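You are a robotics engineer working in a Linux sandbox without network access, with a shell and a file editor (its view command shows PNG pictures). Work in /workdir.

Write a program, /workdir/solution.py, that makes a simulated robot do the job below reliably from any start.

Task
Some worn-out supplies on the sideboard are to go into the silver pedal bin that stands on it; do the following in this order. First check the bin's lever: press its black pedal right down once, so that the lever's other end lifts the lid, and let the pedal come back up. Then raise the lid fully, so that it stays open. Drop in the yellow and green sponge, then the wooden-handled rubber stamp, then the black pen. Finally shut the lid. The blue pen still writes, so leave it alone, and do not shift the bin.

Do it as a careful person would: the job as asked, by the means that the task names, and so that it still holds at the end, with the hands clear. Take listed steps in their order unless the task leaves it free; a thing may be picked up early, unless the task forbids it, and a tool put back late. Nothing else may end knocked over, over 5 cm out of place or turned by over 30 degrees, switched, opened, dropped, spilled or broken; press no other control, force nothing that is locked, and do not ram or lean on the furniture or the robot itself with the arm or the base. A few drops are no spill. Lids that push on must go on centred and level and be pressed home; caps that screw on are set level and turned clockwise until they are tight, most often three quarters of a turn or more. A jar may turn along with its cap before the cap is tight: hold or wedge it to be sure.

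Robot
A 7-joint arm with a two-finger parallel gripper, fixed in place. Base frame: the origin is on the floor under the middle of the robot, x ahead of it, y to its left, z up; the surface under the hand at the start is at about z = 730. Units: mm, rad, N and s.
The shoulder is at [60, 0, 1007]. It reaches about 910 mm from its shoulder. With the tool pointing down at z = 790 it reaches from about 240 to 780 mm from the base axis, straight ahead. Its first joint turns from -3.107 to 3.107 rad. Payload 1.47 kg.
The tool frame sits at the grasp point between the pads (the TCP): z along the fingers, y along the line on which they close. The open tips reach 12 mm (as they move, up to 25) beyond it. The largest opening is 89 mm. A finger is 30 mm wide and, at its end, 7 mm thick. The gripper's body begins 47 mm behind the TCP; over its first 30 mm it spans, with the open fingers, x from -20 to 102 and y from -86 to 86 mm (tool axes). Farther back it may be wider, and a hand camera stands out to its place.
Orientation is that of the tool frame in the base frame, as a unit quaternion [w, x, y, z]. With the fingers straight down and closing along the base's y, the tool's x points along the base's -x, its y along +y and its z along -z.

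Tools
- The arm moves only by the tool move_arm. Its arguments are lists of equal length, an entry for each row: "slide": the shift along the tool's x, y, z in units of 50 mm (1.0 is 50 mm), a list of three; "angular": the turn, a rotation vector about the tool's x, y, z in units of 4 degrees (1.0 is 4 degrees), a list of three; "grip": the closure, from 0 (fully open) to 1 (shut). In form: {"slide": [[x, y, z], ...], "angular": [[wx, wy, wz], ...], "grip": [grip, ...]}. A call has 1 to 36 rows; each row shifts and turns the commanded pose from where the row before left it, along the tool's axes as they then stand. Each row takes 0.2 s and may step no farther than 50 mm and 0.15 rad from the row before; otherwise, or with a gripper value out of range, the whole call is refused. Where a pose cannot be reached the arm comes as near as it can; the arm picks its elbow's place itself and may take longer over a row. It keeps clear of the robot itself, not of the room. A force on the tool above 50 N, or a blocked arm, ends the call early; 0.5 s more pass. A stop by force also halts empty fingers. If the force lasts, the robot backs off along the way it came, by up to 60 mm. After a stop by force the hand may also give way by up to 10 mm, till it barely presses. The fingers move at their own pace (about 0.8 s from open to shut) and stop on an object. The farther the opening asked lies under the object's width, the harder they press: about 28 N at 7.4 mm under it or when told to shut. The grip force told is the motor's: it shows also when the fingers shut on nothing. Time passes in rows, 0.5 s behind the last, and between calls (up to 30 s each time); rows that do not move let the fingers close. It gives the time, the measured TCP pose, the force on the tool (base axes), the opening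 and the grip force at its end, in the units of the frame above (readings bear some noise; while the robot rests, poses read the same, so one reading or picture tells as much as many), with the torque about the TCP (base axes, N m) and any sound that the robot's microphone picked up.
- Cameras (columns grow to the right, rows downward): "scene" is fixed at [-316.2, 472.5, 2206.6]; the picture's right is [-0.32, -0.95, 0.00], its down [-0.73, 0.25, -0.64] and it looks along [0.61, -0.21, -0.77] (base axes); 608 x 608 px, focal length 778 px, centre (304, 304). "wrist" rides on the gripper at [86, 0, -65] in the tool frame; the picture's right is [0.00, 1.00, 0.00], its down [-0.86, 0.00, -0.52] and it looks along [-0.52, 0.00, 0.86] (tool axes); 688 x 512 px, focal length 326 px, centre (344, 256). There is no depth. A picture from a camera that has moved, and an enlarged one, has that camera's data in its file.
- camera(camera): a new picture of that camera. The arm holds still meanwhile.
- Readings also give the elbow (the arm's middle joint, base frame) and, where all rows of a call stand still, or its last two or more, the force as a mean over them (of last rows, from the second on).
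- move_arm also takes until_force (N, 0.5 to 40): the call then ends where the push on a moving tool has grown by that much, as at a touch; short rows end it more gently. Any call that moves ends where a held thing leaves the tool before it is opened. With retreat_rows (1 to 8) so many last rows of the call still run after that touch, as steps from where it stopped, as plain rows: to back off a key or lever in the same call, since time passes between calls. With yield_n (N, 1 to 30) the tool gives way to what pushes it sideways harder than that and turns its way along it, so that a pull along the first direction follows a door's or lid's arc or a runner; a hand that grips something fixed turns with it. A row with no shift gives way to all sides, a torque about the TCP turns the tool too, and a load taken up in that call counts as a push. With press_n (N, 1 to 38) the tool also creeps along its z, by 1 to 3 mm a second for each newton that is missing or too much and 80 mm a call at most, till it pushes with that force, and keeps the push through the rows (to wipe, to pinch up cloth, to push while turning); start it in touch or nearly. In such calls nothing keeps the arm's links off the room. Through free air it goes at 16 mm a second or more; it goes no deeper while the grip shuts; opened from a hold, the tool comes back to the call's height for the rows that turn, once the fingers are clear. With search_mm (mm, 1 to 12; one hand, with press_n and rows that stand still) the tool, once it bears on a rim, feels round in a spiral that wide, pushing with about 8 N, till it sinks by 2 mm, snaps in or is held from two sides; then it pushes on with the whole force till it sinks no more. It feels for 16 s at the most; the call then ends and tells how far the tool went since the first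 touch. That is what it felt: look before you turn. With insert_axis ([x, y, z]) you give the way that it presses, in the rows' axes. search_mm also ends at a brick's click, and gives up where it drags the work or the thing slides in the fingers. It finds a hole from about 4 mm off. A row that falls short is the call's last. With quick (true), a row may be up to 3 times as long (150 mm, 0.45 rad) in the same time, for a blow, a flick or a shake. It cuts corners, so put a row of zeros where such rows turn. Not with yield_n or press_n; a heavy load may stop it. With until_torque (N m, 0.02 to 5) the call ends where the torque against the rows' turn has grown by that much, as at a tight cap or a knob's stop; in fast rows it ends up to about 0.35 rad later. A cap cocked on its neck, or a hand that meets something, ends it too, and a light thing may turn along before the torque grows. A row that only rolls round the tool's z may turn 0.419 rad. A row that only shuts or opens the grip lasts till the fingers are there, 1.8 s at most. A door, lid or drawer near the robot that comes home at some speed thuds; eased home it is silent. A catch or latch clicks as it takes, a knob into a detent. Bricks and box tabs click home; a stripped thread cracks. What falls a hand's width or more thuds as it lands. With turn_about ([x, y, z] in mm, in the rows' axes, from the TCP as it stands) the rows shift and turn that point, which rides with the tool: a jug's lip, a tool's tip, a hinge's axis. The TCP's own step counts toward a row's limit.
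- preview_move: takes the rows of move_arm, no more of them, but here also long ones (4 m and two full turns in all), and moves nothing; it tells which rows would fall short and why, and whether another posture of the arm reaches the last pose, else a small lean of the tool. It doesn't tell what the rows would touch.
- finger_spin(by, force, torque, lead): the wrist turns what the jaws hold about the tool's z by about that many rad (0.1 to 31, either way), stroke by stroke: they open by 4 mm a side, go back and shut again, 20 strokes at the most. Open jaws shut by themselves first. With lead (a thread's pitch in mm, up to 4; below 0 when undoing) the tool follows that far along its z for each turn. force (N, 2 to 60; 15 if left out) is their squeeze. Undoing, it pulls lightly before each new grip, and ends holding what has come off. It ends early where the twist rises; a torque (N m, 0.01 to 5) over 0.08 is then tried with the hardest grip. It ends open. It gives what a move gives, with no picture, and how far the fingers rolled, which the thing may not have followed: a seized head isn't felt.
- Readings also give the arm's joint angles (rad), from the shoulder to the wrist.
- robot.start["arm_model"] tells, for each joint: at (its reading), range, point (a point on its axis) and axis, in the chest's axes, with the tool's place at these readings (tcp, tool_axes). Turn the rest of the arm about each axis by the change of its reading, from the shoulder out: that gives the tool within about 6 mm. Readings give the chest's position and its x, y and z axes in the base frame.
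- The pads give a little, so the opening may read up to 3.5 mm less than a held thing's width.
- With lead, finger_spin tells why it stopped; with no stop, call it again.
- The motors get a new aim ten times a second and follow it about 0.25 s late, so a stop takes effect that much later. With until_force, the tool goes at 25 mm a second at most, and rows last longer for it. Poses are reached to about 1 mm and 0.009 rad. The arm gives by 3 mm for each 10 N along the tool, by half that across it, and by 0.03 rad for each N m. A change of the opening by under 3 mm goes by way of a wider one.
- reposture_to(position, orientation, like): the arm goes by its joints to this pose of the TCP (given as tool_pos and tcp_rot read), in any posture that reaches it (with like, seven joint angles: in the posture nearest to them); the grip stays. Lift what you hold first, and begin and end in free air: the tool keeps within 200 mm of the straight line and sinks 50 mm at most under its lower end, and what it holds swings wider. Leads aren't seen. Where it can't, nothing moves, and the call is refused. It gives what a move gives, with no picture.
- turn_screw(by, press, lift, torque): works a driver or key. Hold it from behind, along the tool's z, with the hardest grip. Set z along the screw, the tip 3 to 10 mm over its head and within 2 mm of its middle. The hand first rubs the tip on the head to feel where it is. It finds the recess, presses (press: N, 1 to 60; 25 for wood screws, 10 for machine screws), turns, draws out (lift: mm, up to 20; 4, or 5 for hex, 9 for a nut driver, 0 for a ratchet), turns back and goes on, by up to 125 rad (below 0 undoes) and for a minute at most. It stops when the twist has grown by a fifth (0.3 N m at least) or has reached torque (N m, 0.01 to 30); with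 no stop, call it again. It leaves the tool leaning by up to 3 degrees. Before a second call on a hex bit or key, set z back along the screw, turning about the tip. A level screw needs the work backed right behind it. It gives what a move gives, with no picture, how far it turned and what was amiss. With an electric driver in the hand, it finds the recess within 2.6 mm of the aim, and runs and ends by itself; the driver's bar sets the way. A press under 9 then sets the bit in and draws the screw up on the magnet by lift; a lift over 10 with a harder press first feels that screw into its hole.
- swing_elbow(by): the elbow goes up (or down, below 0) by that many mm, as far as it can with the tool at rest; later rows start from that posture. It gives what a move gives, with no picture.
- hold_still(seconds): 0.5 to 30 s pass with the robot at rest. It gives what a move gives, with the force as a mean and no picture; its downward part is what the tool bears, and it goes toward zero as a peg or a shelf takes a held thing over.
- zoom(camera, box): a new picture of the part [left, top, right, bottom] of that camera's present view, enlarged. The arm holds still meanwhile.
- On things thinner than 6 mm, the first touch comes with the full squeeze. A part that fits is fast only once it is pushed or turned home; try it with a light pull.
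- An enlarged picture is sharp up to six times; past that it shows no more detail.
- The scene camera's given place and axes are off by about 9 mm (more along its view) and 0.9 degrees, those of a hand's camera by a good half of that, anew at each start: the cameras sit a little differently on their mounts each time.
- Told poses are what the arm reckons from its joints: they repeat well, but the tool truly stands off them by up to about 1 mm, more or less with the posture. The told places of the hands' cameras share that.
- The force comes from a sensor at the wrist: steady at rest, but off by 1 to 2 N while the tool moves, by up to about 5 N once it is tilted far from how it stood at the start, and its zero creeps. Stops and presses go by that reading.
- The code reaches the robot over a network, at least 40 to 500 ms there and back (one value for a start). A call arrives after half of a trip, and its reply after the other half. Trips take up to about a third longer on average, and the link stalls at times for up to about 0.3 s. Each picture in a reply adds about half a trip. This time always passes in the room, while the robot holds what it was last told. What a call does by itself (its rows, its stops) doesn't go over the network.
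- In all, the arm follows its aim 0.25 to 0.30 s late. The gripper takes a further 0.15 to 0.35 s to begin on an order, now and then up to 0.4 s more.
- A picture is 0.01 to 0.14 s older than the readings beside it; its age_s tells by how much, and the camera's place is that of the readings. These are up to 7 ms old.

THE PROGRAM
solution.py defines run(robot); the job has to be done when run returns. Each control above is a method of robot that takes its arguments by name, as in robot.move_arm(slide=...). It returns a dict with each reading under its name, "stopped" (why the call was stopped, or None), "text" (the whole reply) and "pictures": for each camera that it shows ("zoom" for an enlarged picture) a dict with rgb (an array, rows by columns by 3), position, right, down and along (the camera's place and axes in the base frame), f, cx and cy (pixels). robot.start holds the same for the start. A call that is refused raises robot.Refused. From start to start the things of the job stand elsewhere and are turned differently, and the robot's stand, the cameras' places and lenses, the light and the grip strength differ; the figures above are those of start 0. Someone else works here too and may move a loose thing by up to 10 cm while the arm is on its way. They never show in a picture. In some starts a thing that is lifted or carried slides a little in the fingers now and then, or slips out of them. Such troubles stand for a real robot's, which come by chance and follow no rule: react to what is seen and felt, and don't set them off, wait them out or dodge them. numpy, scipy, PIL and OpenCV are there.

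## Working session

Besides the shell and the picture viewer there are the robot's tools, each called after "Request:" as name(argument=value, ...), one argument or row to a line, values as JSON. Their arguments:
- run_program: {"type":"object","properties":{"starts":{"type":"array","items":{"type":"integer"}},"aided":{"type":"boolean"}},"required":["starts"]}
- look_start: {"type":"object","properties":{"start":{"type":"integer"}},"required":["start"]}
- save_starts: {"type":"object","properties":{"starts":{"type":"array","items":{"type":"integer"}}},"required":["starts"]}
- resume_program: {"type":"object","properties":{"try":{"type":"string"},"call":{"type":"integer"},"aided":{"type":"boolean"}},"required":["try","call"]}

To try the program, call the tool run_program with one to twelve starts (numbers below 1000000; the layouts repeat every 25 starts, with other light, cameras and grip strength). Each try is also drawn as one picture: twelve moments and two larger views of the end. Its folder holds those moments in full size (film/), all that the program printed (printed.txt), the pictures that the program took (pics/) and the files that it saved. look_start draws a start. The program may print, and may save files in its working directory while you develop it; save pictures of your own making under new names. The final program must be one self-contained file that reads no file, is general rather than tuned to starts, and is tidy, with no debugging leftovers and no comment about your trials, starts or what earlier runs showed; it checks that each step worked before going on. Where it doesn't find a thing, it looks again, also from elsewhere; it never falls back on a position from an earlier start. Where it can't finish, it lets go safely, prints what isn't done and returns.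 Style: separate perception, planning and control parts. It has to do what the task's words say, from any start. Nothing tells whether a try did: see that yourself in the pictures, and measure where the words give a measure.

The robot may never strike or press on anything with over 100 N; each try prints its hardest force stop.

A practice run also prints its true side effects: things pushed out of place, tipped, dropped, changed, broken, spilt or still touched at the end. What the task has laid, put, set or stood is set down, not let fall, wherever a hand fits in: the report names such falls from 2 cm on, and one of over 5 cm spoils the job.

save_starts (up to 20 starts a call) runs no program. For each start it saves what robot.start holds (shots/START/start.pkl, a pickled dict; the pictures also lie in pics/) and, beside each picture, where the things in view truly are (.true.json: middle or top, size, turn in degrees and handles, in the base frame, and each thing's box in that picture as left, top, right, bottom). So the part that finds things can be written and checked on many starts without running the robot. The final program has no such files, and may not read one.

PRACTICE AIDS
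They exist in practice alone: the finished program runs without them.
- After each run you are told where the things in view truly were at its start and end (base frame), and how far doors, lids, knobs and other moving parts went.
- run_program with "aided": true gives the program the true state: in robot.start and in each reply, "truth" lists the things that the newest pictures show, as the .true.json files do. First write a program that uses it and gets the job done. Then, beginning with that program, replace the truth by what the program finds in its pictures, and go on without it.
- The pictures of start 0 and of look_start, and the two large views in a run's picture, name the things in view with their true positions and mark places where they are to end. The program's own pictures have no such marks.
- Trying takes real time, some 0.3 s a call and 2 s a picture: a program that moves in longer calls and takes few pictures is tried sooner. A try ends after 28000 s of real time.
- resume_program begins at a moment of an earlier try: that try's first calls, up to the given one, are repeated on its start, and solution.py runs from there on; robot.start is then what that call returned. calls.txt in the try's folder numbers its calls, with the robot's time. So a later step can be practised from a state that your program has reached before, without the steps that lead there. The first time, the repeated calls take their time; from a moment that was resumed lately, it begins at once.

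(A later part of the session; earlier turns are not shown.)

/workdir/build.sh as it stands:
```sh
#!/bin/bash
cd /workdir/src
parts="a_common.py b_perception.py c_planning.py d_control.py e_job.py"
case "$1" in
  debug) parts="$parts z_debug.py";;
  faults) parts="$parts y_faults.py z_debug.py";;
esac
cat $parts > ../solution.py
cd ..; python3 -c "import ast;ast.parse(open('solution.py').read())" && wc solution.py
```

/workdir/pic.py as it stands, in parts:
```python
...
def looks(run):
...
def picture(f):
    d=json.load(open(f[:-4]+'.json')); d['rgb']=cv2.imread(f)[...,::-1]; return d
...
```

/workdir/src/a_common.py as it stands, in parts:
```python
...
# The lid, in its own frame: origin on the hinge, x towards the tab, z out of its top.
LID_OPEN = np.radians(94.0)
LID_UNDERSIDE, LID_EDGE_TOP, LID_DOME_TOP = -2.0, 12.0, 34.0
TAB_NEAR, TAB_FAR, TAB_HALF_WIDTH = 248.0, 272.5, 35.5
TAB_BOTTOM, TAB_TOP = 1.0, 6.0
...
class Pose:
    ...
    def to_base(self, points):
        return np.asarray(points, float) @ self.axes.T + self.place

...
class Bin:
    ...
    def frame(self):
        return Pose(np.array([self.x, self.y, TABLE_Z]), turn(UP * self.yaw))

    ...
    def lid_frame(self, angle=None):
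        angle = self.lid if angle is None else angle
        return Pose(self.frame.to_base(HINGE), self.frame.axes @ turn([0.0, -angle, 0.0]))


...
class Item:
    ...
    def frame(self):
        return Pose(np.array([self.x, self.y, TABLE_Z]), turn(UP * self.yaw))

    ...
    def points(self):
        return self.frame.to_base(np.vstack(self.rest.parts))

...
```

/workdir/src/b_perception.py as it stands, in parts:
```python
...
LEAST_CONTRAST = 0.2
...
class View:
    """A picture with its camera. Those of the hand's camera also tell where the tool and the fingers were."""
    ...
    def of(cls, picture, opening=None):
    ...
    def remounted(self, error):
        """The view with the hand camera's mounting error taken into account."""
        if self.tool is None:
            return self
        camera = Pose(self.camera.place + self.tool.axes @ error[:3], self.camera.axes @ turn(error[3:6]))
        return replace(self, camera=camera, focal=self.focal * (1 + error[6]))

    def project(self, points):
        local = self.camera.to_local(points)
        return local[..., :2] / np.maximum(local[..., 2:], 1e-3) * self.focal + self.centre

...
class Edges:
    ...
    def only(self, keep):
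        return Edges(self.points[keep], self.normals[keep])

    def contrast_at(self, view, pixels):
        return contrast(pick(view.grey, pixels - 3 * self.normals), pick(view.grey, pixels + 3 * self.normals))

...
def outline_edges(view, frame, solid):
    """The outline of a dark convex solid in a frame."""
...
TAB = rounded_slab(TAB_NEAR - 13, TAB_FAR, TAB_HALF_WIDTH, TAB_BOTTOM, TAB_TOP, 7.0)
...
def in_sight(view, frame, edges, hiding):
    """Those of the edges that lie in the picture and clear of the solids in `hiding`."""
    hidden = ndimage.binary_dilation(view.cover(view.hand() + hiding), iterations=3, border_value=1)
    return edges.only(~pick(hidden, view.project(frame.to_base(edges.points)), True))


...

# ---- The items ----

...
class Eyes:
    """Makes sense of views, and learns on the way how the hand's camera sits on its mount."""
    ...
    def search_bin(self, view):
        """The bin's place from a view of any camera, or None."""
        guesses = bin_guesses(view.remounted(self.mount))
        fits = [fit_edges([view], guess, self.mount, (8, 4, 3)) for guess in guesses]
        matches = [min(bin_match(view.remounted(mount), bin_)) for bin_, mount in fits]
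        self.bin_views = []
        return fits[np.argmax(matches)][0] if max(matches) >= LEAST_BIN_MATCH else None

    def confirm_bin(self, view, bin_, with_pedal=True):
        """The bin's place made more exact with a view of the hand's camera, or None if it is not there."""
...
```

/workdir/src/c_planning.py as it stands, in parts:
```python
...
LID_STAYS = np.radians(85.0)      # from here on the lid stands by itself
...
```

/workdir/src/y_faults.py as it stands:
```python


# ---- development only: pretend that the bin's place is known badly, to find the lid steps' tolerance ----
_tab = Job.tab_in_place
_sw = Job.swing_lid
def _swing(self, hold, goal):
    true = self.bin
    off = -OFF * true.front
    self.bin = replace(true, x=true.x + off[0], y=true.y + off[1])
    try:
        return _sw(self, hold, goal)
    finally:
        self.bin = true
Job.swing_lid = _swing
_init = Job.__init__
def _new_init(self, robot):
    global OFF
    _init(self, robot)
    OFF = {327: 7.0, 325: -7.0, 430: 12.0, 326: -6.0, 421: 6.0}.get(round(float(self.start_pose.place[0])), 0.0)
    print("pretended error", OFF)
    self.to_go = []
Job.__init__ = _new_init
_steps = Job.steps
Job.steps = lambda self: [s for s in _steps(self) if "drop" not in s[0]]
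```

View /tmp/m308.png

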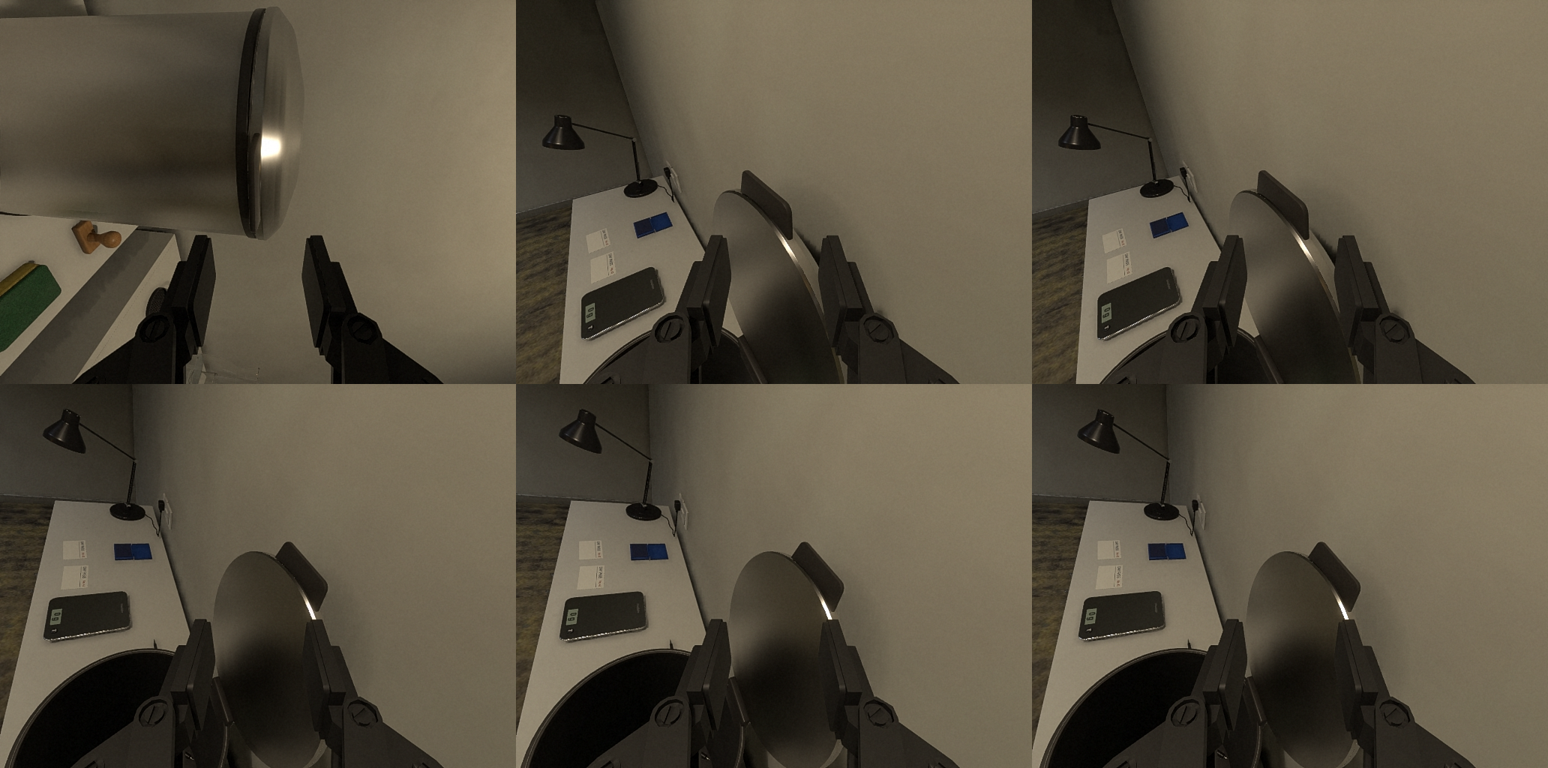

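```bash
cd /workdir && sed -n 125,295p src/b_perception.py; sed -n 378,425p src/b_perception.py; cat pic.py; cat t15.py | head -40
```

```text
def outline_edges(view, frame, solid):
    """The outline of a dark convex solid in a frame."""
    pixels = view.project(frame.to_base(solid))
    first = cv2.convexHull(pixels.astype(np.float32), returnPoints=False)[:, 0]
    sides = solid[np.roll(first, -1)] - solid[first]
    counts = (np.linalg.norm(sides, axis=1) / 5).astype(int)
    counts[counts < 3] = 0
    shares = np.concatenate([(np.arange(count) + 0.5) / max(count, 1) for count in counts])[:, None]
    along = np.repeat(sides, counts, 0)
    points = np.repeat(solid[first], counts, 0) + shares * along
    return line_edges(view, frame, points, unit(along), unit(solid.mean(0) - points))


def finger_edges(view):
    """The outlines of the open fingers' ends, in the tool frame."""
    wide, half, tip = FINGER_HALF_WIDTH, view.opening / 2, tip_reach(view.opening) - 1.0
    outer = half + FINGER_THICKNESS
    lines = np.array([[[wide, outer, tip - 14], [wide, outer, tip - 2], [0, -1, 0]],
                      [[wide, outer - 1, tip - 0.5], [wide, outer - 4, tip - 0.5], [0, 0, -1]],
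                      [[wide - 4, half, tip], [4 - wide, half, tip], [0, 0, -1]],
                      [[-wide, half, tip - 5], [-wide, half, tip - 28], [1, 0, 0]]])
    start, end, dark_side = np.repeat(np.vstack([lines, lines * [1, -1, 1]]), 6, 0).transpose(1, 0, 2)
    shares = np.resize(np.linspace(0, 1, 6), len(start))[:, None]
    edges = line_edges(view, view.tool, start + shares * (end - start), unit(end - start), dark_side)
    return edges.only(np.full(len(start), view.opening > 35))


def rounded_slab(near, far, half_width, bottom, top, radius):
    return np.vstack([centre + ring(radius, 0, 8) for centre in box_corners(
        [near + radius, radius - half_width, bottom], [far - radius, half_width - radius, top])])


PEDAL = rounded_slab(PEDAL_NEAR, PEDAL_FAR, PEDAL_HALF_WIDTH, PEDAL_BOTTOM, PEDAL_TOP, 10.0)
TAB = rounded_slab(TAB_NEAR - 13, TAB_FAR, TAB_HALF_WIDTH, TAB_BOTTOM, TAB_TOP, 7.0)


def bin_solids(bin_, margin=0.0):
    """The bin's body, pedal, tab and lid as convex solids."""
    radius, lid = BIN_RADIUS + margin, bin_.lid_frame()
    body = np.vstack([ring(radius, 0, 24), ring(radius, BIN_HEIGHT, 24)])
    dome = np.vstack([ring(radius, LID_UNDERSIDE, 24), ring(radius, LID_EDGE_TOP, 24), ring(60, LID_DOME_TOP)])
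    dome[:, 0] -= HINGE[0]
    pedal, tab = (solid + margin * unit(solid - solid.mean(0)) for solid in (PEDAL, TAB))
    return [bin_.frame.to_base(body), bin_.frame.to_base(pedal), lid.to_base(tab), lid.to_base(dome)]


def in_sight(view, frame, edges, hiding):
    """Those of the edges that lie in the picture and clear of the solids in `hiding`."""
    hidden = ndimage.binary_dilation(view.cover(view.hand() + hiding), iterations=3, border_value=1)
    return edges.only(~pick(hidden, view.project(frame.to_base(edges.points)), True))


def bin_edges(view, bin_):
    """The edges in sight of the pedal, of the foot's band and of the rim's band, in the bin's frame."""
    body, pedal, tab, _ = bin_solids(bin_)
    eye, outward = bin_.frame.to_local(view.camera.place), ring(1.0, 0.0, 90)
    parts = [in_sight(view, bin_.frame, outline_edges(view, bin_.frame, PEDAL), [body])]
    for height, dark_side in ((FOOT_BAND_TOP, -UP), (RIM_BAND_BOTTOM, UP)):
        points = outward * BIN_RADIUS + UP * height
        band = line_edges(view, bin_.frame, points, np.cross(UP, outward), dark_side)
        facing = np.sum(outward * unit(eye - points), 1) > 0.12
        parts.append(in_sight(view, bin_.frame, band.only(facing), [pedal, tab]))
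    return parts


def fit_edges(views, bin_, mount, reaches):
    """Adjust the bin's place and the camera's mounting error till their edges fall on those in the views."""
    def unpack(values):
        return replace(bin_, x=values[0], y=values[1], yaw=values[2]), values[3:]

    def misses(values):
        trial_bin, trial_mount = unpack(values)
        errors = [trial_mount / MOUNT_DOUBT, (values[:3] - first) / [30.0, 30.0, 0.3]]
        for view, on_bin, edges, targets in sightings:
            points = (trial_bin.frame if on_bin else view.tool).to_base(edges.points)
            errors.append(np.sum((view.remounted(trial_mount).project(points) - targets) * edges.normals, 1))
        return np.concatenate(errors)

    first = np.array([bin_.x, bin_.y, bin_.yaw])
    for reach in reaches:
        sightings = []
        for raw in views:
            view = raw.remounted(mount)
            parts = [(True, edges) for edges in bin_edges(view, bin_)]
            for on_bin, edges in parts + ([] if view.tool is None else [(False, finger_edges(view))]):
                pixels = view.project((bin_.frame if on_bin else view.tool).to_base(edges.points))
                offsets = edges.find(view, pixels, reach)
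                found = np.isfinite(offsets)
                sightings.append((raw, on_bin, edges.only(found), (pixels + edges.normals * offsets[:, None])[found]))
        result = optimize.least_squares(misses, np.r_[bin_.x, bin_.y, bin_.yaw, mount], loss="soft_l1",
                                        f_scale=reach / 6, x_scale=np.r_[4.0, 4.0, 0.03, MOUNT_DOUBT], max_nfev=8)
        bin_, mount = unpack(result.x)
    return bin_, mount


def bin_match(view, bin_):
    """The share of the bin's edges that the view shows where they should be: for the pedal, and for the bands."""
    hits = [np.abs(edges.find(view, view.project(bin_.frame.to_base(edges.points)), 4)) < 2.1
            for edges in bin_edges(view, bin_)]
    return [part.sum() / max(len(part), 10) for part in (hits[0], np.concatenate(hits[1:]))]


def mount_from_fingers(view):
    """A first guess at the camera's mounting error, from where the fingers stand in its picture."""
    edges = finger_edges(view)
    shifts = np.array(list(itertools.product(np.arange(-15.0, 15.1, 1.5), repeat=3)))
    pixels = view.project(view.tool.to_base(edges.points - shifts[:, None]))
    scores = edges.contrast_at(view, pixels).mean(1) - 0.002 * np.linalg.norm(shifts, axis=1)
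    return np.append(shifts[np.argmax(scores)], np.zeros(4))


def bin_guesses(view, count=4):
    """The likeliest places of the bin anywhere in reach, from its two dark bands and its dark pedal."""
    grey = np.where(view.cover(view.hand()), np.nan, view.grey)
    darkest = np.where(np.isnan(grey), np.nan, ndimage.minimum_filter(view.grey, 3))

    def at(image, centres, angles, radius, height):
        spots = np.stack([radius * np.cos(angles), radius * np.sin(angles), 0 * angles + TABLE_Z + height], -1)
        return pick(image, view.project(centres + spots))

    centres = np.array(list(itertools.product(np.arange(100.0, 1000, 6), np.arange(-900.0, 900, 6), [0.0])))[:, None]
    to_eye = view.camera.place - centres
    facing = np.arctan2(to_eye[..., 1], to_eye[..., 0]) + np.radians(np.arange(-56, 57, 14))
    foot = contrast(at(darkest, centres, facing, BIN_RADIUS, FOOT_BAND_TOP / 2),
                    np.minimum(at(grey, centres, facing, BIN_RADIUS, FOOT_BAND_TOP + 22),
                               at(grey, centres, facing, BIN_RADIUS + 22, 0.0)))
    rim = contrast(at(darkest, centres, facing, BIN_RADIUS, RIM_BAND_BOTTOM + 4),
                   at(grey, centres, facing, BIN_RADIUS, RIM_BAND_BOTTOM - 25))
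    bands = foot.mean(1) + 0.6 * rim.mean(1)
    likely = np.argsort(-bands)[:1500]

    yaws = np.radians(np.arange(0, 360, 3))[:, None]
    tread = np.array([[x, y] for x in (PEDAL_NEAR + 14, PEDAL_FAR - 10) for y in (-34, 0, 34)])
    beside = np.array([[PEDAL_FAR + 22, y] for y in (-34, 0, 34)] + [[PEDAL_FAR - 14, y] for y in (-64, 64)])
    dark, light = (at(grey, centres[likely, None], yaws + np.arctan2(spots[:, 1], spots[:, 0]),
                      np.hypot(*spots.T), PEDAL_TOP) for spots in (tread, beside))
    scores = bands[likely, None] + contrast(dark.max(2, keepdims=True), light).mean(2)

    guesses = []
    for index in np.argsort(-scores.max(1)):
        x, y, _ = centres[likely[index], 0]
        if len(guesses) < count and all(np.hypot(x - other.x, y - other.y) > 40 for other in guesses):
            guesses.append(Bin(x, y, yaws[np.argmax(scores[index]), 0]))
    return guesses


# ---- The lid ----

def mouth_darkness(view, bin_, table_grey):
    """The share of the bin's mouth that looks black, as it does with the lid up; None if too little is in sight."""
    spots = bin_.mouth + np.vstack([ring(radius, 0.0, 24) for radius in (40, 70, 95)])
    grey = pick(np.where(view.cover(view.hand()), np.nan, view.grey), view.project(spots))
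    seen = np.isfinite(grey)
    if seen.mean() < 0.3 or unit(view.camera.place - bin_.mouth)[2] < 0.3:
        return None
    return np.mean(grey[seen] < 0.3 * table_grey)


def raised_lid_angle(view, bin_):
    """The angle of a lid that stands up, from its dark tab; None if that is not seen."""
    angles = np.radians(np.arange(70.0, 100.0, 0.5))
    scores = []
    for angle in angles:
        lid = bin_.lid_frame(angle)
        edges = outline_edges(view, lid, TAB)
        edges = in_sight(view, lid, edges.only(edges.points[:, 0] > TAB_NEAR + 2), [])
        contrasts = edges.contrast_at(view, view.project(lid.to_base(edges.points)))
        scores.append(contrasts.sum() / max(len(contrasts), 12))
    return angles[np.argmax(scores)] if max(scores) > LEAST_CONTRAST else None


        return pick(grey, view.project(item.frame.to_base(np.linspace(first, last, 20))))

    grey = np.where(visible, view.grey, np.nan)
    middle, sides = (np.min([grey_along([-50, y, 5], [50, y, 5]) for y in ys], 0) for ys in ((-3, 0, 3), (-16, 16)))
    ends = np.concatenate([grey_along([x, -10, 0], [x, 10, 0]) for x in (-82, 82)])
    red, blue = (tint[view.cover(item_solids(item)) & visible] for tint in tints(view, white))
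    seen = np.isfinite(middle + sides).sum()
    return (np.sum(middle < 0.6 * sides) > 0.6 * seen and np.sum(sides > 0.45 * white.mean()) > 0.2 * seen
            and np.isfinite(ends).any() and np.nanmin(ends) > 1.5 * np.nanmedian(middle)
            and np.mean(blue - red > 0.25) < 0.06)


class Eyes:
    """Makes sense of views, and learns on the way how the hand's camera sits on its mount."""

    def __init__(self, first_view):
        self.mount = mount_from_fingers(first_view)
        self.bin_views = []
        self.white = None

    def search_bin(self, view):
        """The bin's place from a view of any camera, or None."""
        guesses = bin_guesses(view.remounted(self.mount))
        fits = [fit_edges([view], guess, self.mount, (8, 4, 3)) for guess in guesses]
        matches = [min(bin_match(view.remounted(mount), bin_)) for bin_, mount in fits]
        self.bin_views = []
        return fits[np.argmax(matches)][0] if max(matches) >= LEAST_BIN_MATCH else None

    def confirm_bin(self, view, bin_, with_pedal=True):
        """The bin's place made more exact with a view of the hand's camera, or None if it is not there."""
        views = self.bin_views[-4:] + [view]
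        bin_, mount = fit_edges(views, bin_, self.mount, (12, 6, 3, 3))
        pedal, bands = bin_match(view.remounted(mount), bin_)
        if bands < LEAST_BIN_MATCH or (with_pedal and pedal < LEAST_BIN_MATCH):
            return None
        self.bin_views, self.mount = views, mount
        if self.white is None:
            self.white = table_colour(view.remounted(mount), bin_)
        return bin_

    def lid_angle(self, view, bin_):
        """0 for a shut lid, the angle of one that stands up, None if the view does not tell."""
        return 0.0 if self.mouth_looks_shut(view, bin_) else raised_lid_angle(view.remounted(self.mount), bin_)

    def mouth_looks_shut(self, view, bin_):
        darkness = mouth_darkness(view.remounted(self.mount), bin_, self.white.mean())
        return darkness is not None and darkness < 0.2

"""Pairs each look in a run's log with its picture."""
import glob,json,re,sys,numpy as np,cv2
def looks(run):
    P=sorted(f for f in glob.glob(run+'/pics/*.png') if not f.split('/')[-1].startswith('000')); out=[]; w=88.7; mount=np.zeros(7); b=None; i=0
    T=open(run+'/log.txt').read(); T=re.sub(r'\n(?=[ \-\d])',' ',T)
    for l in T.splitlines():
        m=re.search(r' w=([\d.]+)',l)
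        if m: w=float(m[1])
        if l.startswith('Arm.look'): out.append(dict(file=P[i],w=w,lines=[],mount=mount,bin=b)); i+=1
        elif l.startswith('Eyes') and out:
            out[-1]['lines'].append(l)
            m=re.search(r'confirm_bin.*\(([-\d.]+),([-\d.]+),([-\d.]+),.*mount \[(.*)\]',l)
            if m: b=[float(m[k]) for k in(1,2,3)]; mount=np.array(m[4].split(),float); out[-1].update(mount=mount,bin=b)
    return out
def picture(f):
    d=json.load(open(f[:-4]+'.json')); d['rgb']=cv2.imread(f)[...,::-1]; return d
if __name__=='__main__':
    for L in looks(sys.argv[1]):
        s=[l.split('] ',1)[1] for l in L['lines'] if 'find_item' in l and re.search(sys.argv[2],l)]
        if s: print(L['file'].split('/')[-1],s)
"""Does a further view from the side tighten the bin's place?"""
import sys,glob,re,numpy as np,multiprocessing as mp
exec(open('src/a_common.py').read()); exec(open('src/b_perception.py').read())
from pic import looks,picture
ST=[(540,300,180),(590,250,180),(640,250,180),(735,42,135),(665,-170,135)]
def one(run):
    LL=looks(run); C=[L for L in LL if any('confirm' in l for l in L['lines'])][:4]
    if len(C)<4: return None
    V=[View.of(picture(L['file']),L['w']) for L in C]; mount=C[-1]['mount']; b=Bin(*C[-1]['bin'][:2],np.radians(C[-1]['bin'][2]))
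    t=min(ST,key=lambda s:np.hypot(s[0]-b.x,s[1]-b.y)); T=Bin(t[0],t[1],np.radians(t[2]))
    side=[L for L in LL if L['w']>80 and L not in C and any('find_item' in l for l in L['lines'])]
    S=[View.of(picture(L['file']),L['w']) for L in side]
    out=[T.frame.to_local(b.frame.place)[:2]]
    for extra in (S[:1],S[-1:],S):
        bb,m=fit_edges(V+extra,b,mount,(6,3,3)); out.append(T.frame.to_local(bb.frame.place)[:2])
    return np.concatenate(out)
if __name__=='__main__':
    np.set_printoptions(precision=1,suppress=True,linewidth=200)
    runs=[r for a in sys.argv[1:] for r in sorted(glob.glob('runs/'+a+'*')) if glob.glob(r+'/log.txt')]
    with mp.Pool(2) as P: R=P.map(one,runs)
    A=np.array([r for r in R if r is not None]); print(A.mean(0),A.std(0),np.abs(A).max(0),sep='\n')
    print([r for run,r in zip(runs,R) if '207' in run])
```

```bash
cd /workdir && cat > t16.py <<'E'
import sys,numpy as np
exec(open('src/a_common.py').read()); exec(open('src/b_perception.py').read())
from pic import picture
R='runs/021_start308/pics/%s_wrist.png'
V=lambda n,w: View.of(picture(R%n),w)
e=Eyes(V('001',88.7)); b=e.search_bin(V('008',88.7)); b=e.confirm_bin(V('008',88.7),b)
for n,w,p in (('013',0,True),('027',0,True),('032',46,False)): b=e.confirm_bin(V(n,w),b,p); print(b)
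tiles=[]
for n in ('041','115','116','119','120','145'):
    v=V(n,46).remounted(e.mount); im=np.ascontiguousarray(picture(R%n)['rgb']).copy()
    sc=[]
    for a in np.arange(70,100,.5):
        lid=b.lid_frame(np.radians(a)); ed=outline_edges(v,lid,TAB); ed=in_sight(v,lid,ed.only(ed.points[:,0]>TAB_NEAR+2),[])
        px=v.project(lid.to_base(ed.points)); c=ed.contrast_at(v,px); sc.append(c.sum()/max(len(c),12))
        if a in(70,80,94):
            for p in px: cv2.circle(im,tuple(int(x) for x in p),1,{70:(255,0,0),80:(0,255,255),94:(0,255,0)}[a],-1)
    print(n,70+.5*np.argmax(sc),np.round(sc[::2],2)); tiles.append(im)
cv2.imwrite('/tmp/o308.png',cv2.resize(np.vstack([np.hstack(tiles[:3]),np.hstack(tiles[3:])]),None,fx=.75,fy=.75)[...,::-1])
E
python3 t16.py; grep -n "LID_SLACK\|LID_STAYS\|LID_EASING" src/*.py; grep -n "def lid_looks" -A16 src/c_planning.py
```

```text
Bin(x=np.float64(538.2291491540425), y=np.float64(302.53860743332444), yaw=np.float64(3.154581973886519), lid=0.0)
Bin(x=np.float64(538.4205374463406), y=np.float64(302.56251824514186), yaw=np.float64(3.1566348786074148), lid=0.0)
Bin(x=np.float64(538.2378766209825), y=np.float64(302.7151895646181), yaw=np.float64(3.1538342287451497), lid=0.0)
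041 94.5 [-0.02 -0.01 -0.02 -0.   -0.02  0.1   0.04  0.12  0.02  0.12  0.06  0.01
  0.01 -0.01  0.    0.    0.01  0.03 -0.02 -0.02 -0.04 -0.02 -0.02  0.25
  0.39  0.14  0.01  0.   -0.   -0.01]
115 81.0 [ 0.    0.03  0.04 -0.01  0.03  0.16  0.02 -0.03 -0.    0.01 -0.05  0.39
  0.04 -0.   -0.02 -0.02 -0.02 -0.02 -0.01 -0.02  0.04 -0.01 -0.03  0.15
  0.32  0.13  0.   -0.01  0.   -0.  ]
116 81.0 [ 0.01  0.01  0.05 -0.01  0.02  0.16  0.01 -0.04  0.02  0.01 -0.04  0.38
  0.02 -0.01 -0.01 -0.01 -0.02 -0.03 -0.02 -0.02  0.02 -0.01 -0.04  0.14
  0.32  0.14  0.01 -0.01  0.    0.01]
119 70.0 [ 0.4  -0.1  -0.    0.01 -0.01 -0.01 -0.03 -0.02 -0.03 -0.03 -0.02 -0.01
 -0.01 -0.    0.02  0.06  0.03 -0.06  0.    0.04  0.04  0.02  0.08  0.3
  0.33  0.17  0.08 -0.   -0.01  0.  ]
120 70.0 [ 0.4  -0.1  -0.01  0.01 -0.   -0.01 -0.02 -0.03 -0.03 -0.03 -0.02 -0.01
 -0.   -0.    0.03  0.05  0.04 -0.05  0.02  0.03  0.04  0.03  0.08  0.3
  0.32  0.16  0.09 -0.   -0.    0.  ]
145 70.5 [ 0.09 -0.16 -0.02  0.01 -0.01 -0.01 -0.02 -0.03 -0.03 -0.03 -0.02 -0.02
 -0.01 -0.01  0.03  0.04  0.04 -0.04 -0.01  0.04  0.02  0.03  0.08  0.29
  0.34  0.17  0.1   0.01  0.    0.  ]
src/c_planning.py:398:LID_SLACK = np.radians(2.2)       # the lower finger keeps this far from the lid on its way in and out
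src/c_planning.py:399:LID_STAYS = np.radians(85.0)      # from here on the lid stands by itself
src/c_planning.py:400:LID_EASING = np.radians(6.0)      # the last of its way down, which is taken slowly
src/c_planning.py:412:    if angle < LID_STAYS:
src/c_planning.py:413:        easing = min(angle, LID_EASING)
src/c_planning.py:415:                   Stroke(lid_arc(bin_, hold, easing, -LID_SLACK), LID_OPENING, True, FEEL_STEP)]
src/c_planning.py:416:    free = hold.pose(bin_, -LID_SLACK if strokes else angle - LID_SLACK)
src/c_planning.py:428:    last = max(goal - LID_SLACK / 2, LID_EASING)
src/c_planning.py:429:    arc = lid_arc(bin_, hold, bin_.lid - LID_SLACK, last)
src/e_job.py:214:        return angle is None or abs(angle - self.bin.lid) < LID_SLACK
src/e_job.py:226:        if angle < LID_EASING or not self.follow(lid_release(self.bin, hold, angle)):
src/e_job.py:228:        return 0.0 if angle < LID_STAYS else angle
318:def lid_looks(bin_):
319-    """Looks that show the mouth, and then the place where a raised lid's tab stands."""
320-    tab = HINGE + TAB_NEAR * UP
321-    return looks_round(bin_, [((40, 0, BIN_HEIGHT - 30), (-0.8, 0, -1), 350)]
322-                       + [(tab, (-1, side, 0), 300) for side in (-0.5, 0.5, 0)])
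323-
324-
325-def search_looks(bin_, spot=None):
326-    """Looks that cover the table round the bin, beginning over `spot`; then all again from other angles."""
327-    looks = looks_round(bin_, [
328-        ((130, 0, 150), (-0.8, 0, -1), 420), ((90, 210, 0), (-0.3, -0.1, -1), 400),
329-        ((90, -230, 0), (-0.3, 0.1, -1), 400), ((-90, 200, 0), (-0.4, -0.3, -1), 380),
330-        ((-90, -230, 0), (-0.8, 0, -1), 420), ((200, 0, 0), (-0.6, 0, -1), 300)])
331-    if spot is not None:
332-        looks.insert(0, (spot, -0.3 * bin_.front - UP, 300))
333-    return looks + [(target, direction + 0.3 * unit((bin_.mouth - target) * [1, 1, 0]), 0.85 * distance)
334-                    for target, direction, distance in looks]
```

View /tmp/o308.png

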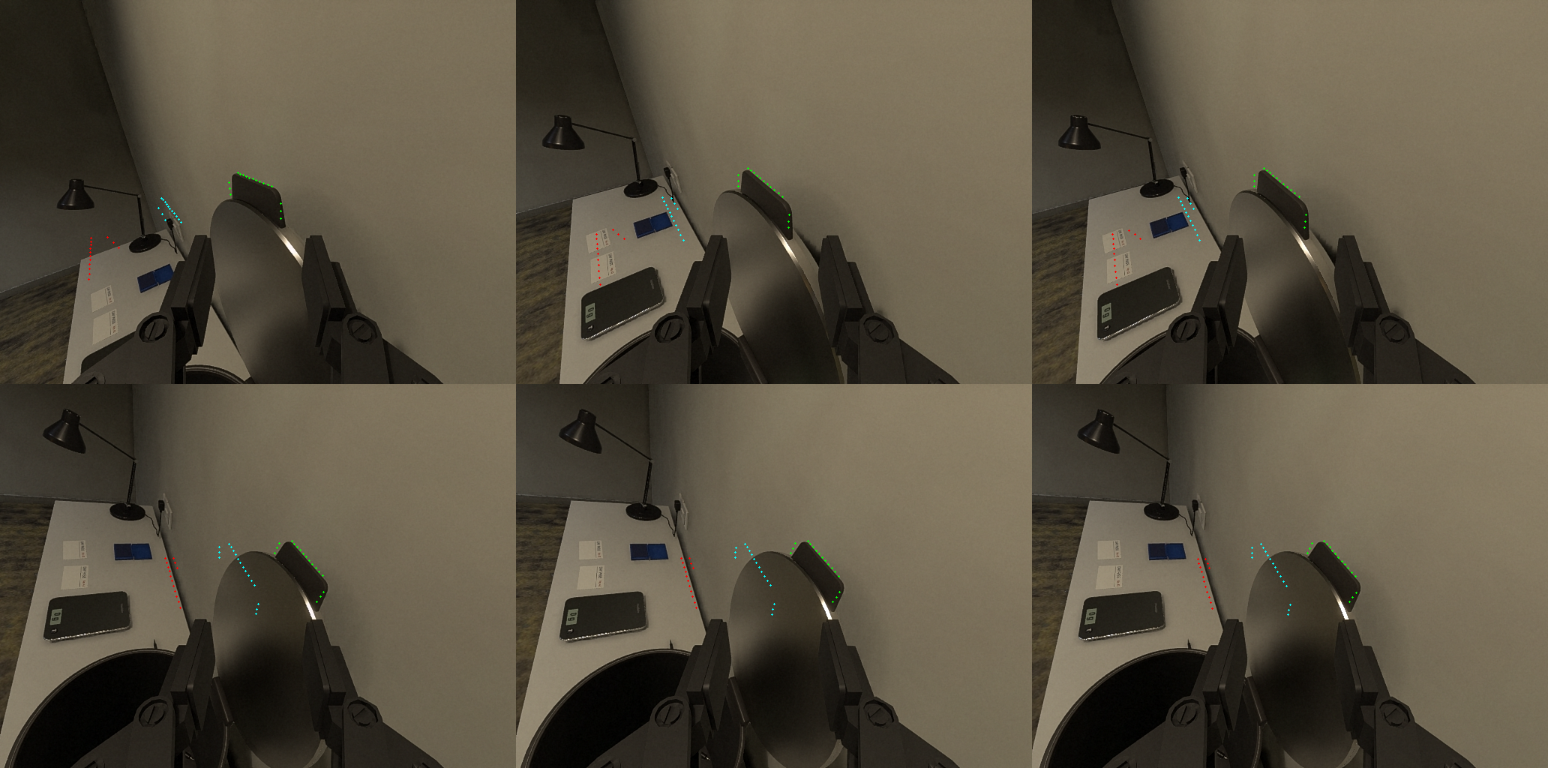

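```bash
cd /workdir && python3 - <<'E'
import re
p='src/b_perception.py'; s=open(p).read()
old=s[s.index('def raised_lid_angle'):s.index('# ---- The items ----')]
new='''def tab_contrast(view, lid):
    """How well the outline of the dark tab shows in the view, for a lid in the given frame."""
    edges = outline_edges(view, lid, TAB)
    edges = in_sight(view, lid, edges.only(edges.points[:, 0] > TAB_NEAR + 2), [])
    contrasts = edges.contrast_at(view, view.project(lid.to_base(edges.points)))
    return contrasts.sum() / max(len(contrasts), 12)


def raised_lid_angle(view, bin_):
    """The angle of a lid that stands by itself, or None. It leans back to its stop, so angles near that count more."""
    angles = np.arange(LID_STAYS, LID_OPEN + np.radians(5.0), np.radians(0.5))
    scores = np.array([tab_contrast(view, bin_.lid_frame(angle)) for angle in angles])
    best = np.argmax(scores - 0.04 * np.degrees(np.abs(angles - LID_OPEN)))
    return angles[best] if scores[best] > LEAST_CONTRAST else None


'''
open(p,'w').write(s.replace(old,new))
p='src/c_planning.py'; s=open(p).read()
s=s.replace("LID_STAYS = np.radians(85.0)      # from here on the lid stands by itself\n","")
open(p,'w').write(s)
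p='src/a_common.py'; s=open(p).read()
s=s.replace("LID_OPEN = np.radians(94.0)\n","LID_OPEN = np.radians(94.0)\nLID_STAYS = np.radians(85.0)      # from here on the lid stands by itself\n")
open(p,'w').write(s)
E
cat > t17.py <<'E'
import sys,glob,re,numpy as np,multiprocessing as mp
exec(open('src/a_common.py').read()); exec(open('src/b_perception.py').read())
from pic import looks,picture
def one(run):
    out=[]
    try: LL=looks(run)
    except Exception as e: return out
    for L in LL:
        l=[x for x in L['lines'] if 'lid_angle' in x]
        if not l or L['bin'] is None or 'scene' in L['file']: continue
        v=View.of(picture(L['file']),L['w']).remounted(L['mount']); b=Bin(*L['bin'][:2],np.radians(L['bin'][2]))
        A=np.arange(85,99,.5); sc=np.array([tab_contrast(v,b.lid_frame(np.radians(a))) for a in A])
        a=raised_lid_angle(v,b)
        out.append((L['file'],l[0].split()[-1],None if a is None else round(np.degrees(a),1),sc[abs(A-94)<=1.5].max(),sc[abs(A-94)>3].max()))
    return out
if __name__=='__main__':
    runs=[r for r in sorted(glob.glob('runs/0[012]*')) if glob.glob(r+'/log.txt') and int(r[5:8])>=9]
    with mp.Pool(2) as P: R=[x for r in P.map(one,runs) for x in r]
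    from collections import Counter
    print(Counter((r[1],r[2]) for r in R))
    O=[r for r in R if r[1] not in('0.0',)]
    print('true peak',np.round(np.percentile([r[3] for r in O if r[1]!='None'],[0,5,50]),2),'false',np.round(np.percentile([r[4] for r in O],[50,95,100]),2))
    for r in O:
        if (r[3]<0.27 and r[1]!='None') or r[4]>0.15 or (r[1]=='None' and r[2]): print(r)
E
python3 t17.py
sed -i 's/    print(n,70+.5\*np.argmax(sc).*/    a=raised_lid_angle(v,b); print(n,a and np.degrees(a)); tiles.append(im)/' t16.py; python3 t16.py | tail -6
```

```text
Counter({('None', None): 131, ('94.0', np.float64(94.0)): 87, ('0.0', None): 65, ('93.5', np.float64(93.5)): 25, ('93.5', np.float64(94.0)): 16, ('93.0', np.float64(94.0)): 10, ('None', np.float64(94.0)): 6, ('94.5', np.float64(94.0)): 5, ('91.0', np.float64(91.0)): 4, ('94.5', np.float64(94.5)): 3, ('None', np.float64(93.5)): 3, ('95.0', np.float64(94.5)): 1, ('96.0', np.float64(95.5)): 1, ('95.5', np.float64(94.5)): 1, ('91.0', np.float64(92.0)): 1, ('91.5', np.float64(91.5)): 1, ('92.5', np.float64(94.0)): 1, ('90.0', np.float64(90.0)): 1, ('89.5', np.float64(89.5)): 1, ('94.0', np.float64(93.5)): 1})
true peak [0.01 0.33 0.45] false [0.01 0.3  0.45]
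('runs/009_start0/pics/040_wrist.png', '94.0', np.float64(94.0), np.float32(0.37350392), np.float32(0.15653169))
('runs/012_start123/pics/150_wrist.png', 'None', None, np.float32(0.1875), np.float32(0.15989135))
('runs/015_start200/pics/043_wrist.png', 'None', np.float64(94.0), np.float32(0.40184128), np.float32(0.0062656617))
('runs/015_start200/pics/050_wrist.png', '93.5', np.float64(94.0), np.float32(0.45), np.float32(0.29968408))
('runs/015_start200/pics/089_wrist.png', '94.0', np.float64(94.0), np.float32(0.45), np.float32(0.3240784))
('runs/015_start200/pics/149_wrist.png', '95.0', np.float64(94.5), np.float32(0.45), np.float32(0.35193494))
('runs/015_start200/pics/239_wrist.png', '96.0', np.float64(95.5), np.float32(0.4310631), np.float32(0.41425902))
('runs/015_start204/pics/045_wrist.png', 'None', np.float64(93.5), np.float32(0.3943361), np.float32(0.027921151))
('runs/015_start204/pics/053_wrist.png', '93.5', np.float64(94.0), np.float32(0.45), np.float32(0.256868))
('runs/015_start204/pics/091_wrist.png', '93.0', np.float64(94.0), np.float32(0.45), np.float32(0.2861122))
('runs/015_start204/pics/152_wrist.png', '93.0', np.float64(94.0), np.float32(0.45), np.float32(0.30001882))
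('runs/015_start204/pics/274_wrist.png', '93.5', np.float64(94.0), np.float32(0.45), np.float32(0.31430653))
('runs/015_start206/pics/043_wrist.png', 'None', np.float64(94.0), np.float32(0.44389248), np.float32(0.003713681))
('runs/015_start206/pics/050_wrist.png', '93.0', np.float64(94.0), np.float32(0.45), np.float32(0.27269042))
('runs/015_start206/pics/094_wrist.png', '93.0', np.float64(94.0), np.float32(0.44635683), np.float32(0.25698435))
('runs/015_start206/pics/155_wrist.png', '93.5', np.float64(94.0), np.float32(0.43387914), np.float32(0.2640666))
('runs/015_start223/pics/045_wrist.png', 'None', np.float64(94.0), np.float32(0.44876763), np.float32(0.0019875746))
('runs/015_start223/pics/053_wrist.png', '93.0', np.float64(94.0), np.float32(0.45), np.float32(0.25319973))
('runs/015_start223/pics/094_wrist.png', '94.5', np.float64(94.0), np.float32(0.45), np.float32(0.2814187))
('runs/015_start223/pics/155_wrist.png', '93.5', np.float64(94.0), np.float32(0.45), np.float32(0.24865027))
('runs/015_start223/pics/244_wrist.png', '93.0', np.float64(94.0), np.float32(0.45), np.float32(0.2633614))
('runs/018_start200/pics/050_wrist.png', 'None', np.float64(93.5), np.float32(0.3932536), np.float32(0.013462031))
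('runs/018_start200/pics/057_wrist.png', '93.5', np.float64(94.0), np.float32(0.45), np.float32(0.31663263))
('runs/018_start200/pics/099_wrist.png', '95.5', np.float64(94.5), np.float32(0.45), np.float32(0.3565892))
('runs/018_start200/pics/162_wrist.png', '94.5', np.float64(94.0), np.float32(0.45), np.float32(0.3333109))
('runs/018_start200/pics/250_wrist.png', '91.0', np.float64(92.0), np.float32(0.38233832), np.float32(0.42859975))
('runs/018_start200/pics/292_wrist.png', '91.5', np.float64(91.5), np.float32(0.08412404), np.float32(0.13030088))
('runs/018_start201/pics/051_wrist.png', 'None', np.float64(94.0), np.float32(0.45), np.float32(0.011423479))
('runs/018_start201/pics/059_wrist.png', '93.5', np.float64(94.0), np.float32(0.45), np.float32(0.2709787))
('runs/018_start201/pics/102_wrist.png', '93.0', np.float64(94.0), np.float32(0.45), np.float32(0.2872795))
('runs/018_start201/pics/168_wrist.png', '92.5', np.float64(94.0), np.float32(0.45), np.float32(0.27548063))
('runs/018_start201/pics/255_wrist.png', '93.5', np.float64(94.0), np.float32(0.45), np.float32(0.2634952))
('runs/018_start204/pics/051_wrist.png', 'None', np.float64(93.5), np.float32(0.39785752), np.float32(0.045237202))
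('runs/018_start204/pics/059_wrist.png', '93.0', np.float64(94.0), np.float32(0.45), np.float32(0.26530764))
('runs/018_start204/pics/101_wrist.png', '93.5', np.float64(94.0), np.float32(0.45), np.float32(0.28465465))
('runs/018_start204/pics/164_wrist.png', '93.0', np.float64(94.0), np.float32(0.45), np.float32(0.28431958))
('runs/018_start204/pics/256_wrist.png', '93.5', np.float64(94.0), np.float32(0.45), np.float32(0.3251395))
('runs/018_start206/pics/053_wrist.png', 'None', np.float64(94.0), np.float32(0.45), np.float32(0.0060752733))
('runs/018_start206/pics/060_wrist.png', '93.5', np.float64(94.0), np.float32(0.45), np.float32(0.2755284))
('runs/018_start206/pics/107_wrist.png', '94.5', np.float64(94.0), np.float32(0.4354125), np.float32(0.24111442))
('runs/018_start206/pics/171_wrist.png', '93.5', np.float64(94.0), np.float32(0.45), np.float32(0.29965356))
('runs/018_start206/pics/263_wrist.png', '94.0', np.float64(94.0), np.float32(0.45), np.float32(0.30377722))
('runs/018_start223/pics/052_wrist.png', 'None', np.float64(94.0), np.float32(0.44350445), np.float32(0.008536709))
('runs/018_start223/pics/060_wrist.png', '93.5', np.float64(94.0), np.float32(0.45), np.float32(0.26120043))
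('runs/018_start223/pics/103_wrist.png', '93.5', np.float64(94.0), np.float32(0.45), np.float32(0.2832264))
('runs/018_start223/pics/167_wrist.png', '93.0', np.float64(94.0), np.float32(0.45), np.float32(0.26720396))
('runs/018_start223/pics/255_wrist.png', '93.5', np.float64(94.0), np.float32(0.45), np.float32(0.28243694))
('runs/019_start201/pics/041_wrist.png', '90.0', np.float64(90.0), np.float32(0.008399906), np.float32(0.4489062))
('runs/019_start201/pics/045_wrist.png', '89.5', np.float64(89.5), np.float32(0.010440006), np.float32(0.44138452))
('runs/019_start201/pics/051_wrist.png', '91.0', np.float64(91.0), np.float32(0.016043026), np.float32(0.37261286))
('runs/019_start201/pics/054_wrist.png', '91.0', np.float64(91.0), np.float32(0.017946286), np.float32(0.3105925))
('runs/019_start223/pics/041_wrist.png', '91.0', np.float64(91.0), np.float32(0.013769212), np.float32(0.31397778))
('runs/019_start223/pics/045_wrist.png', '91.0', np.float64(91.0), np.float32(0.020484965), np.float32(0.17173451))
041 94.4999999999999
115 93.9999999999999
116 93.9999999999999
119 93.9999999999999
120 93.9999999999999
145 93.9999999999999
```

```bash
cd /workdir && ./build.sh && awk 'length>120' solution.py | wc -l && python3 -c "import solution" && grep -n "LID_STAYS" solution.py
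```

```text
 1618  9142 78372 solution.py
0
33:LID_STAYS = np.radians(85.0)      # from here on the lid stands by itself
501:    angles = np.arange(LID_STAYS, LID_OPEN + np.radians(5.0), np.radians(0.5))
1078:    if angle < LID_STAYS:
1504:        return 0.0 if angle < LID_STAYS else angle
```

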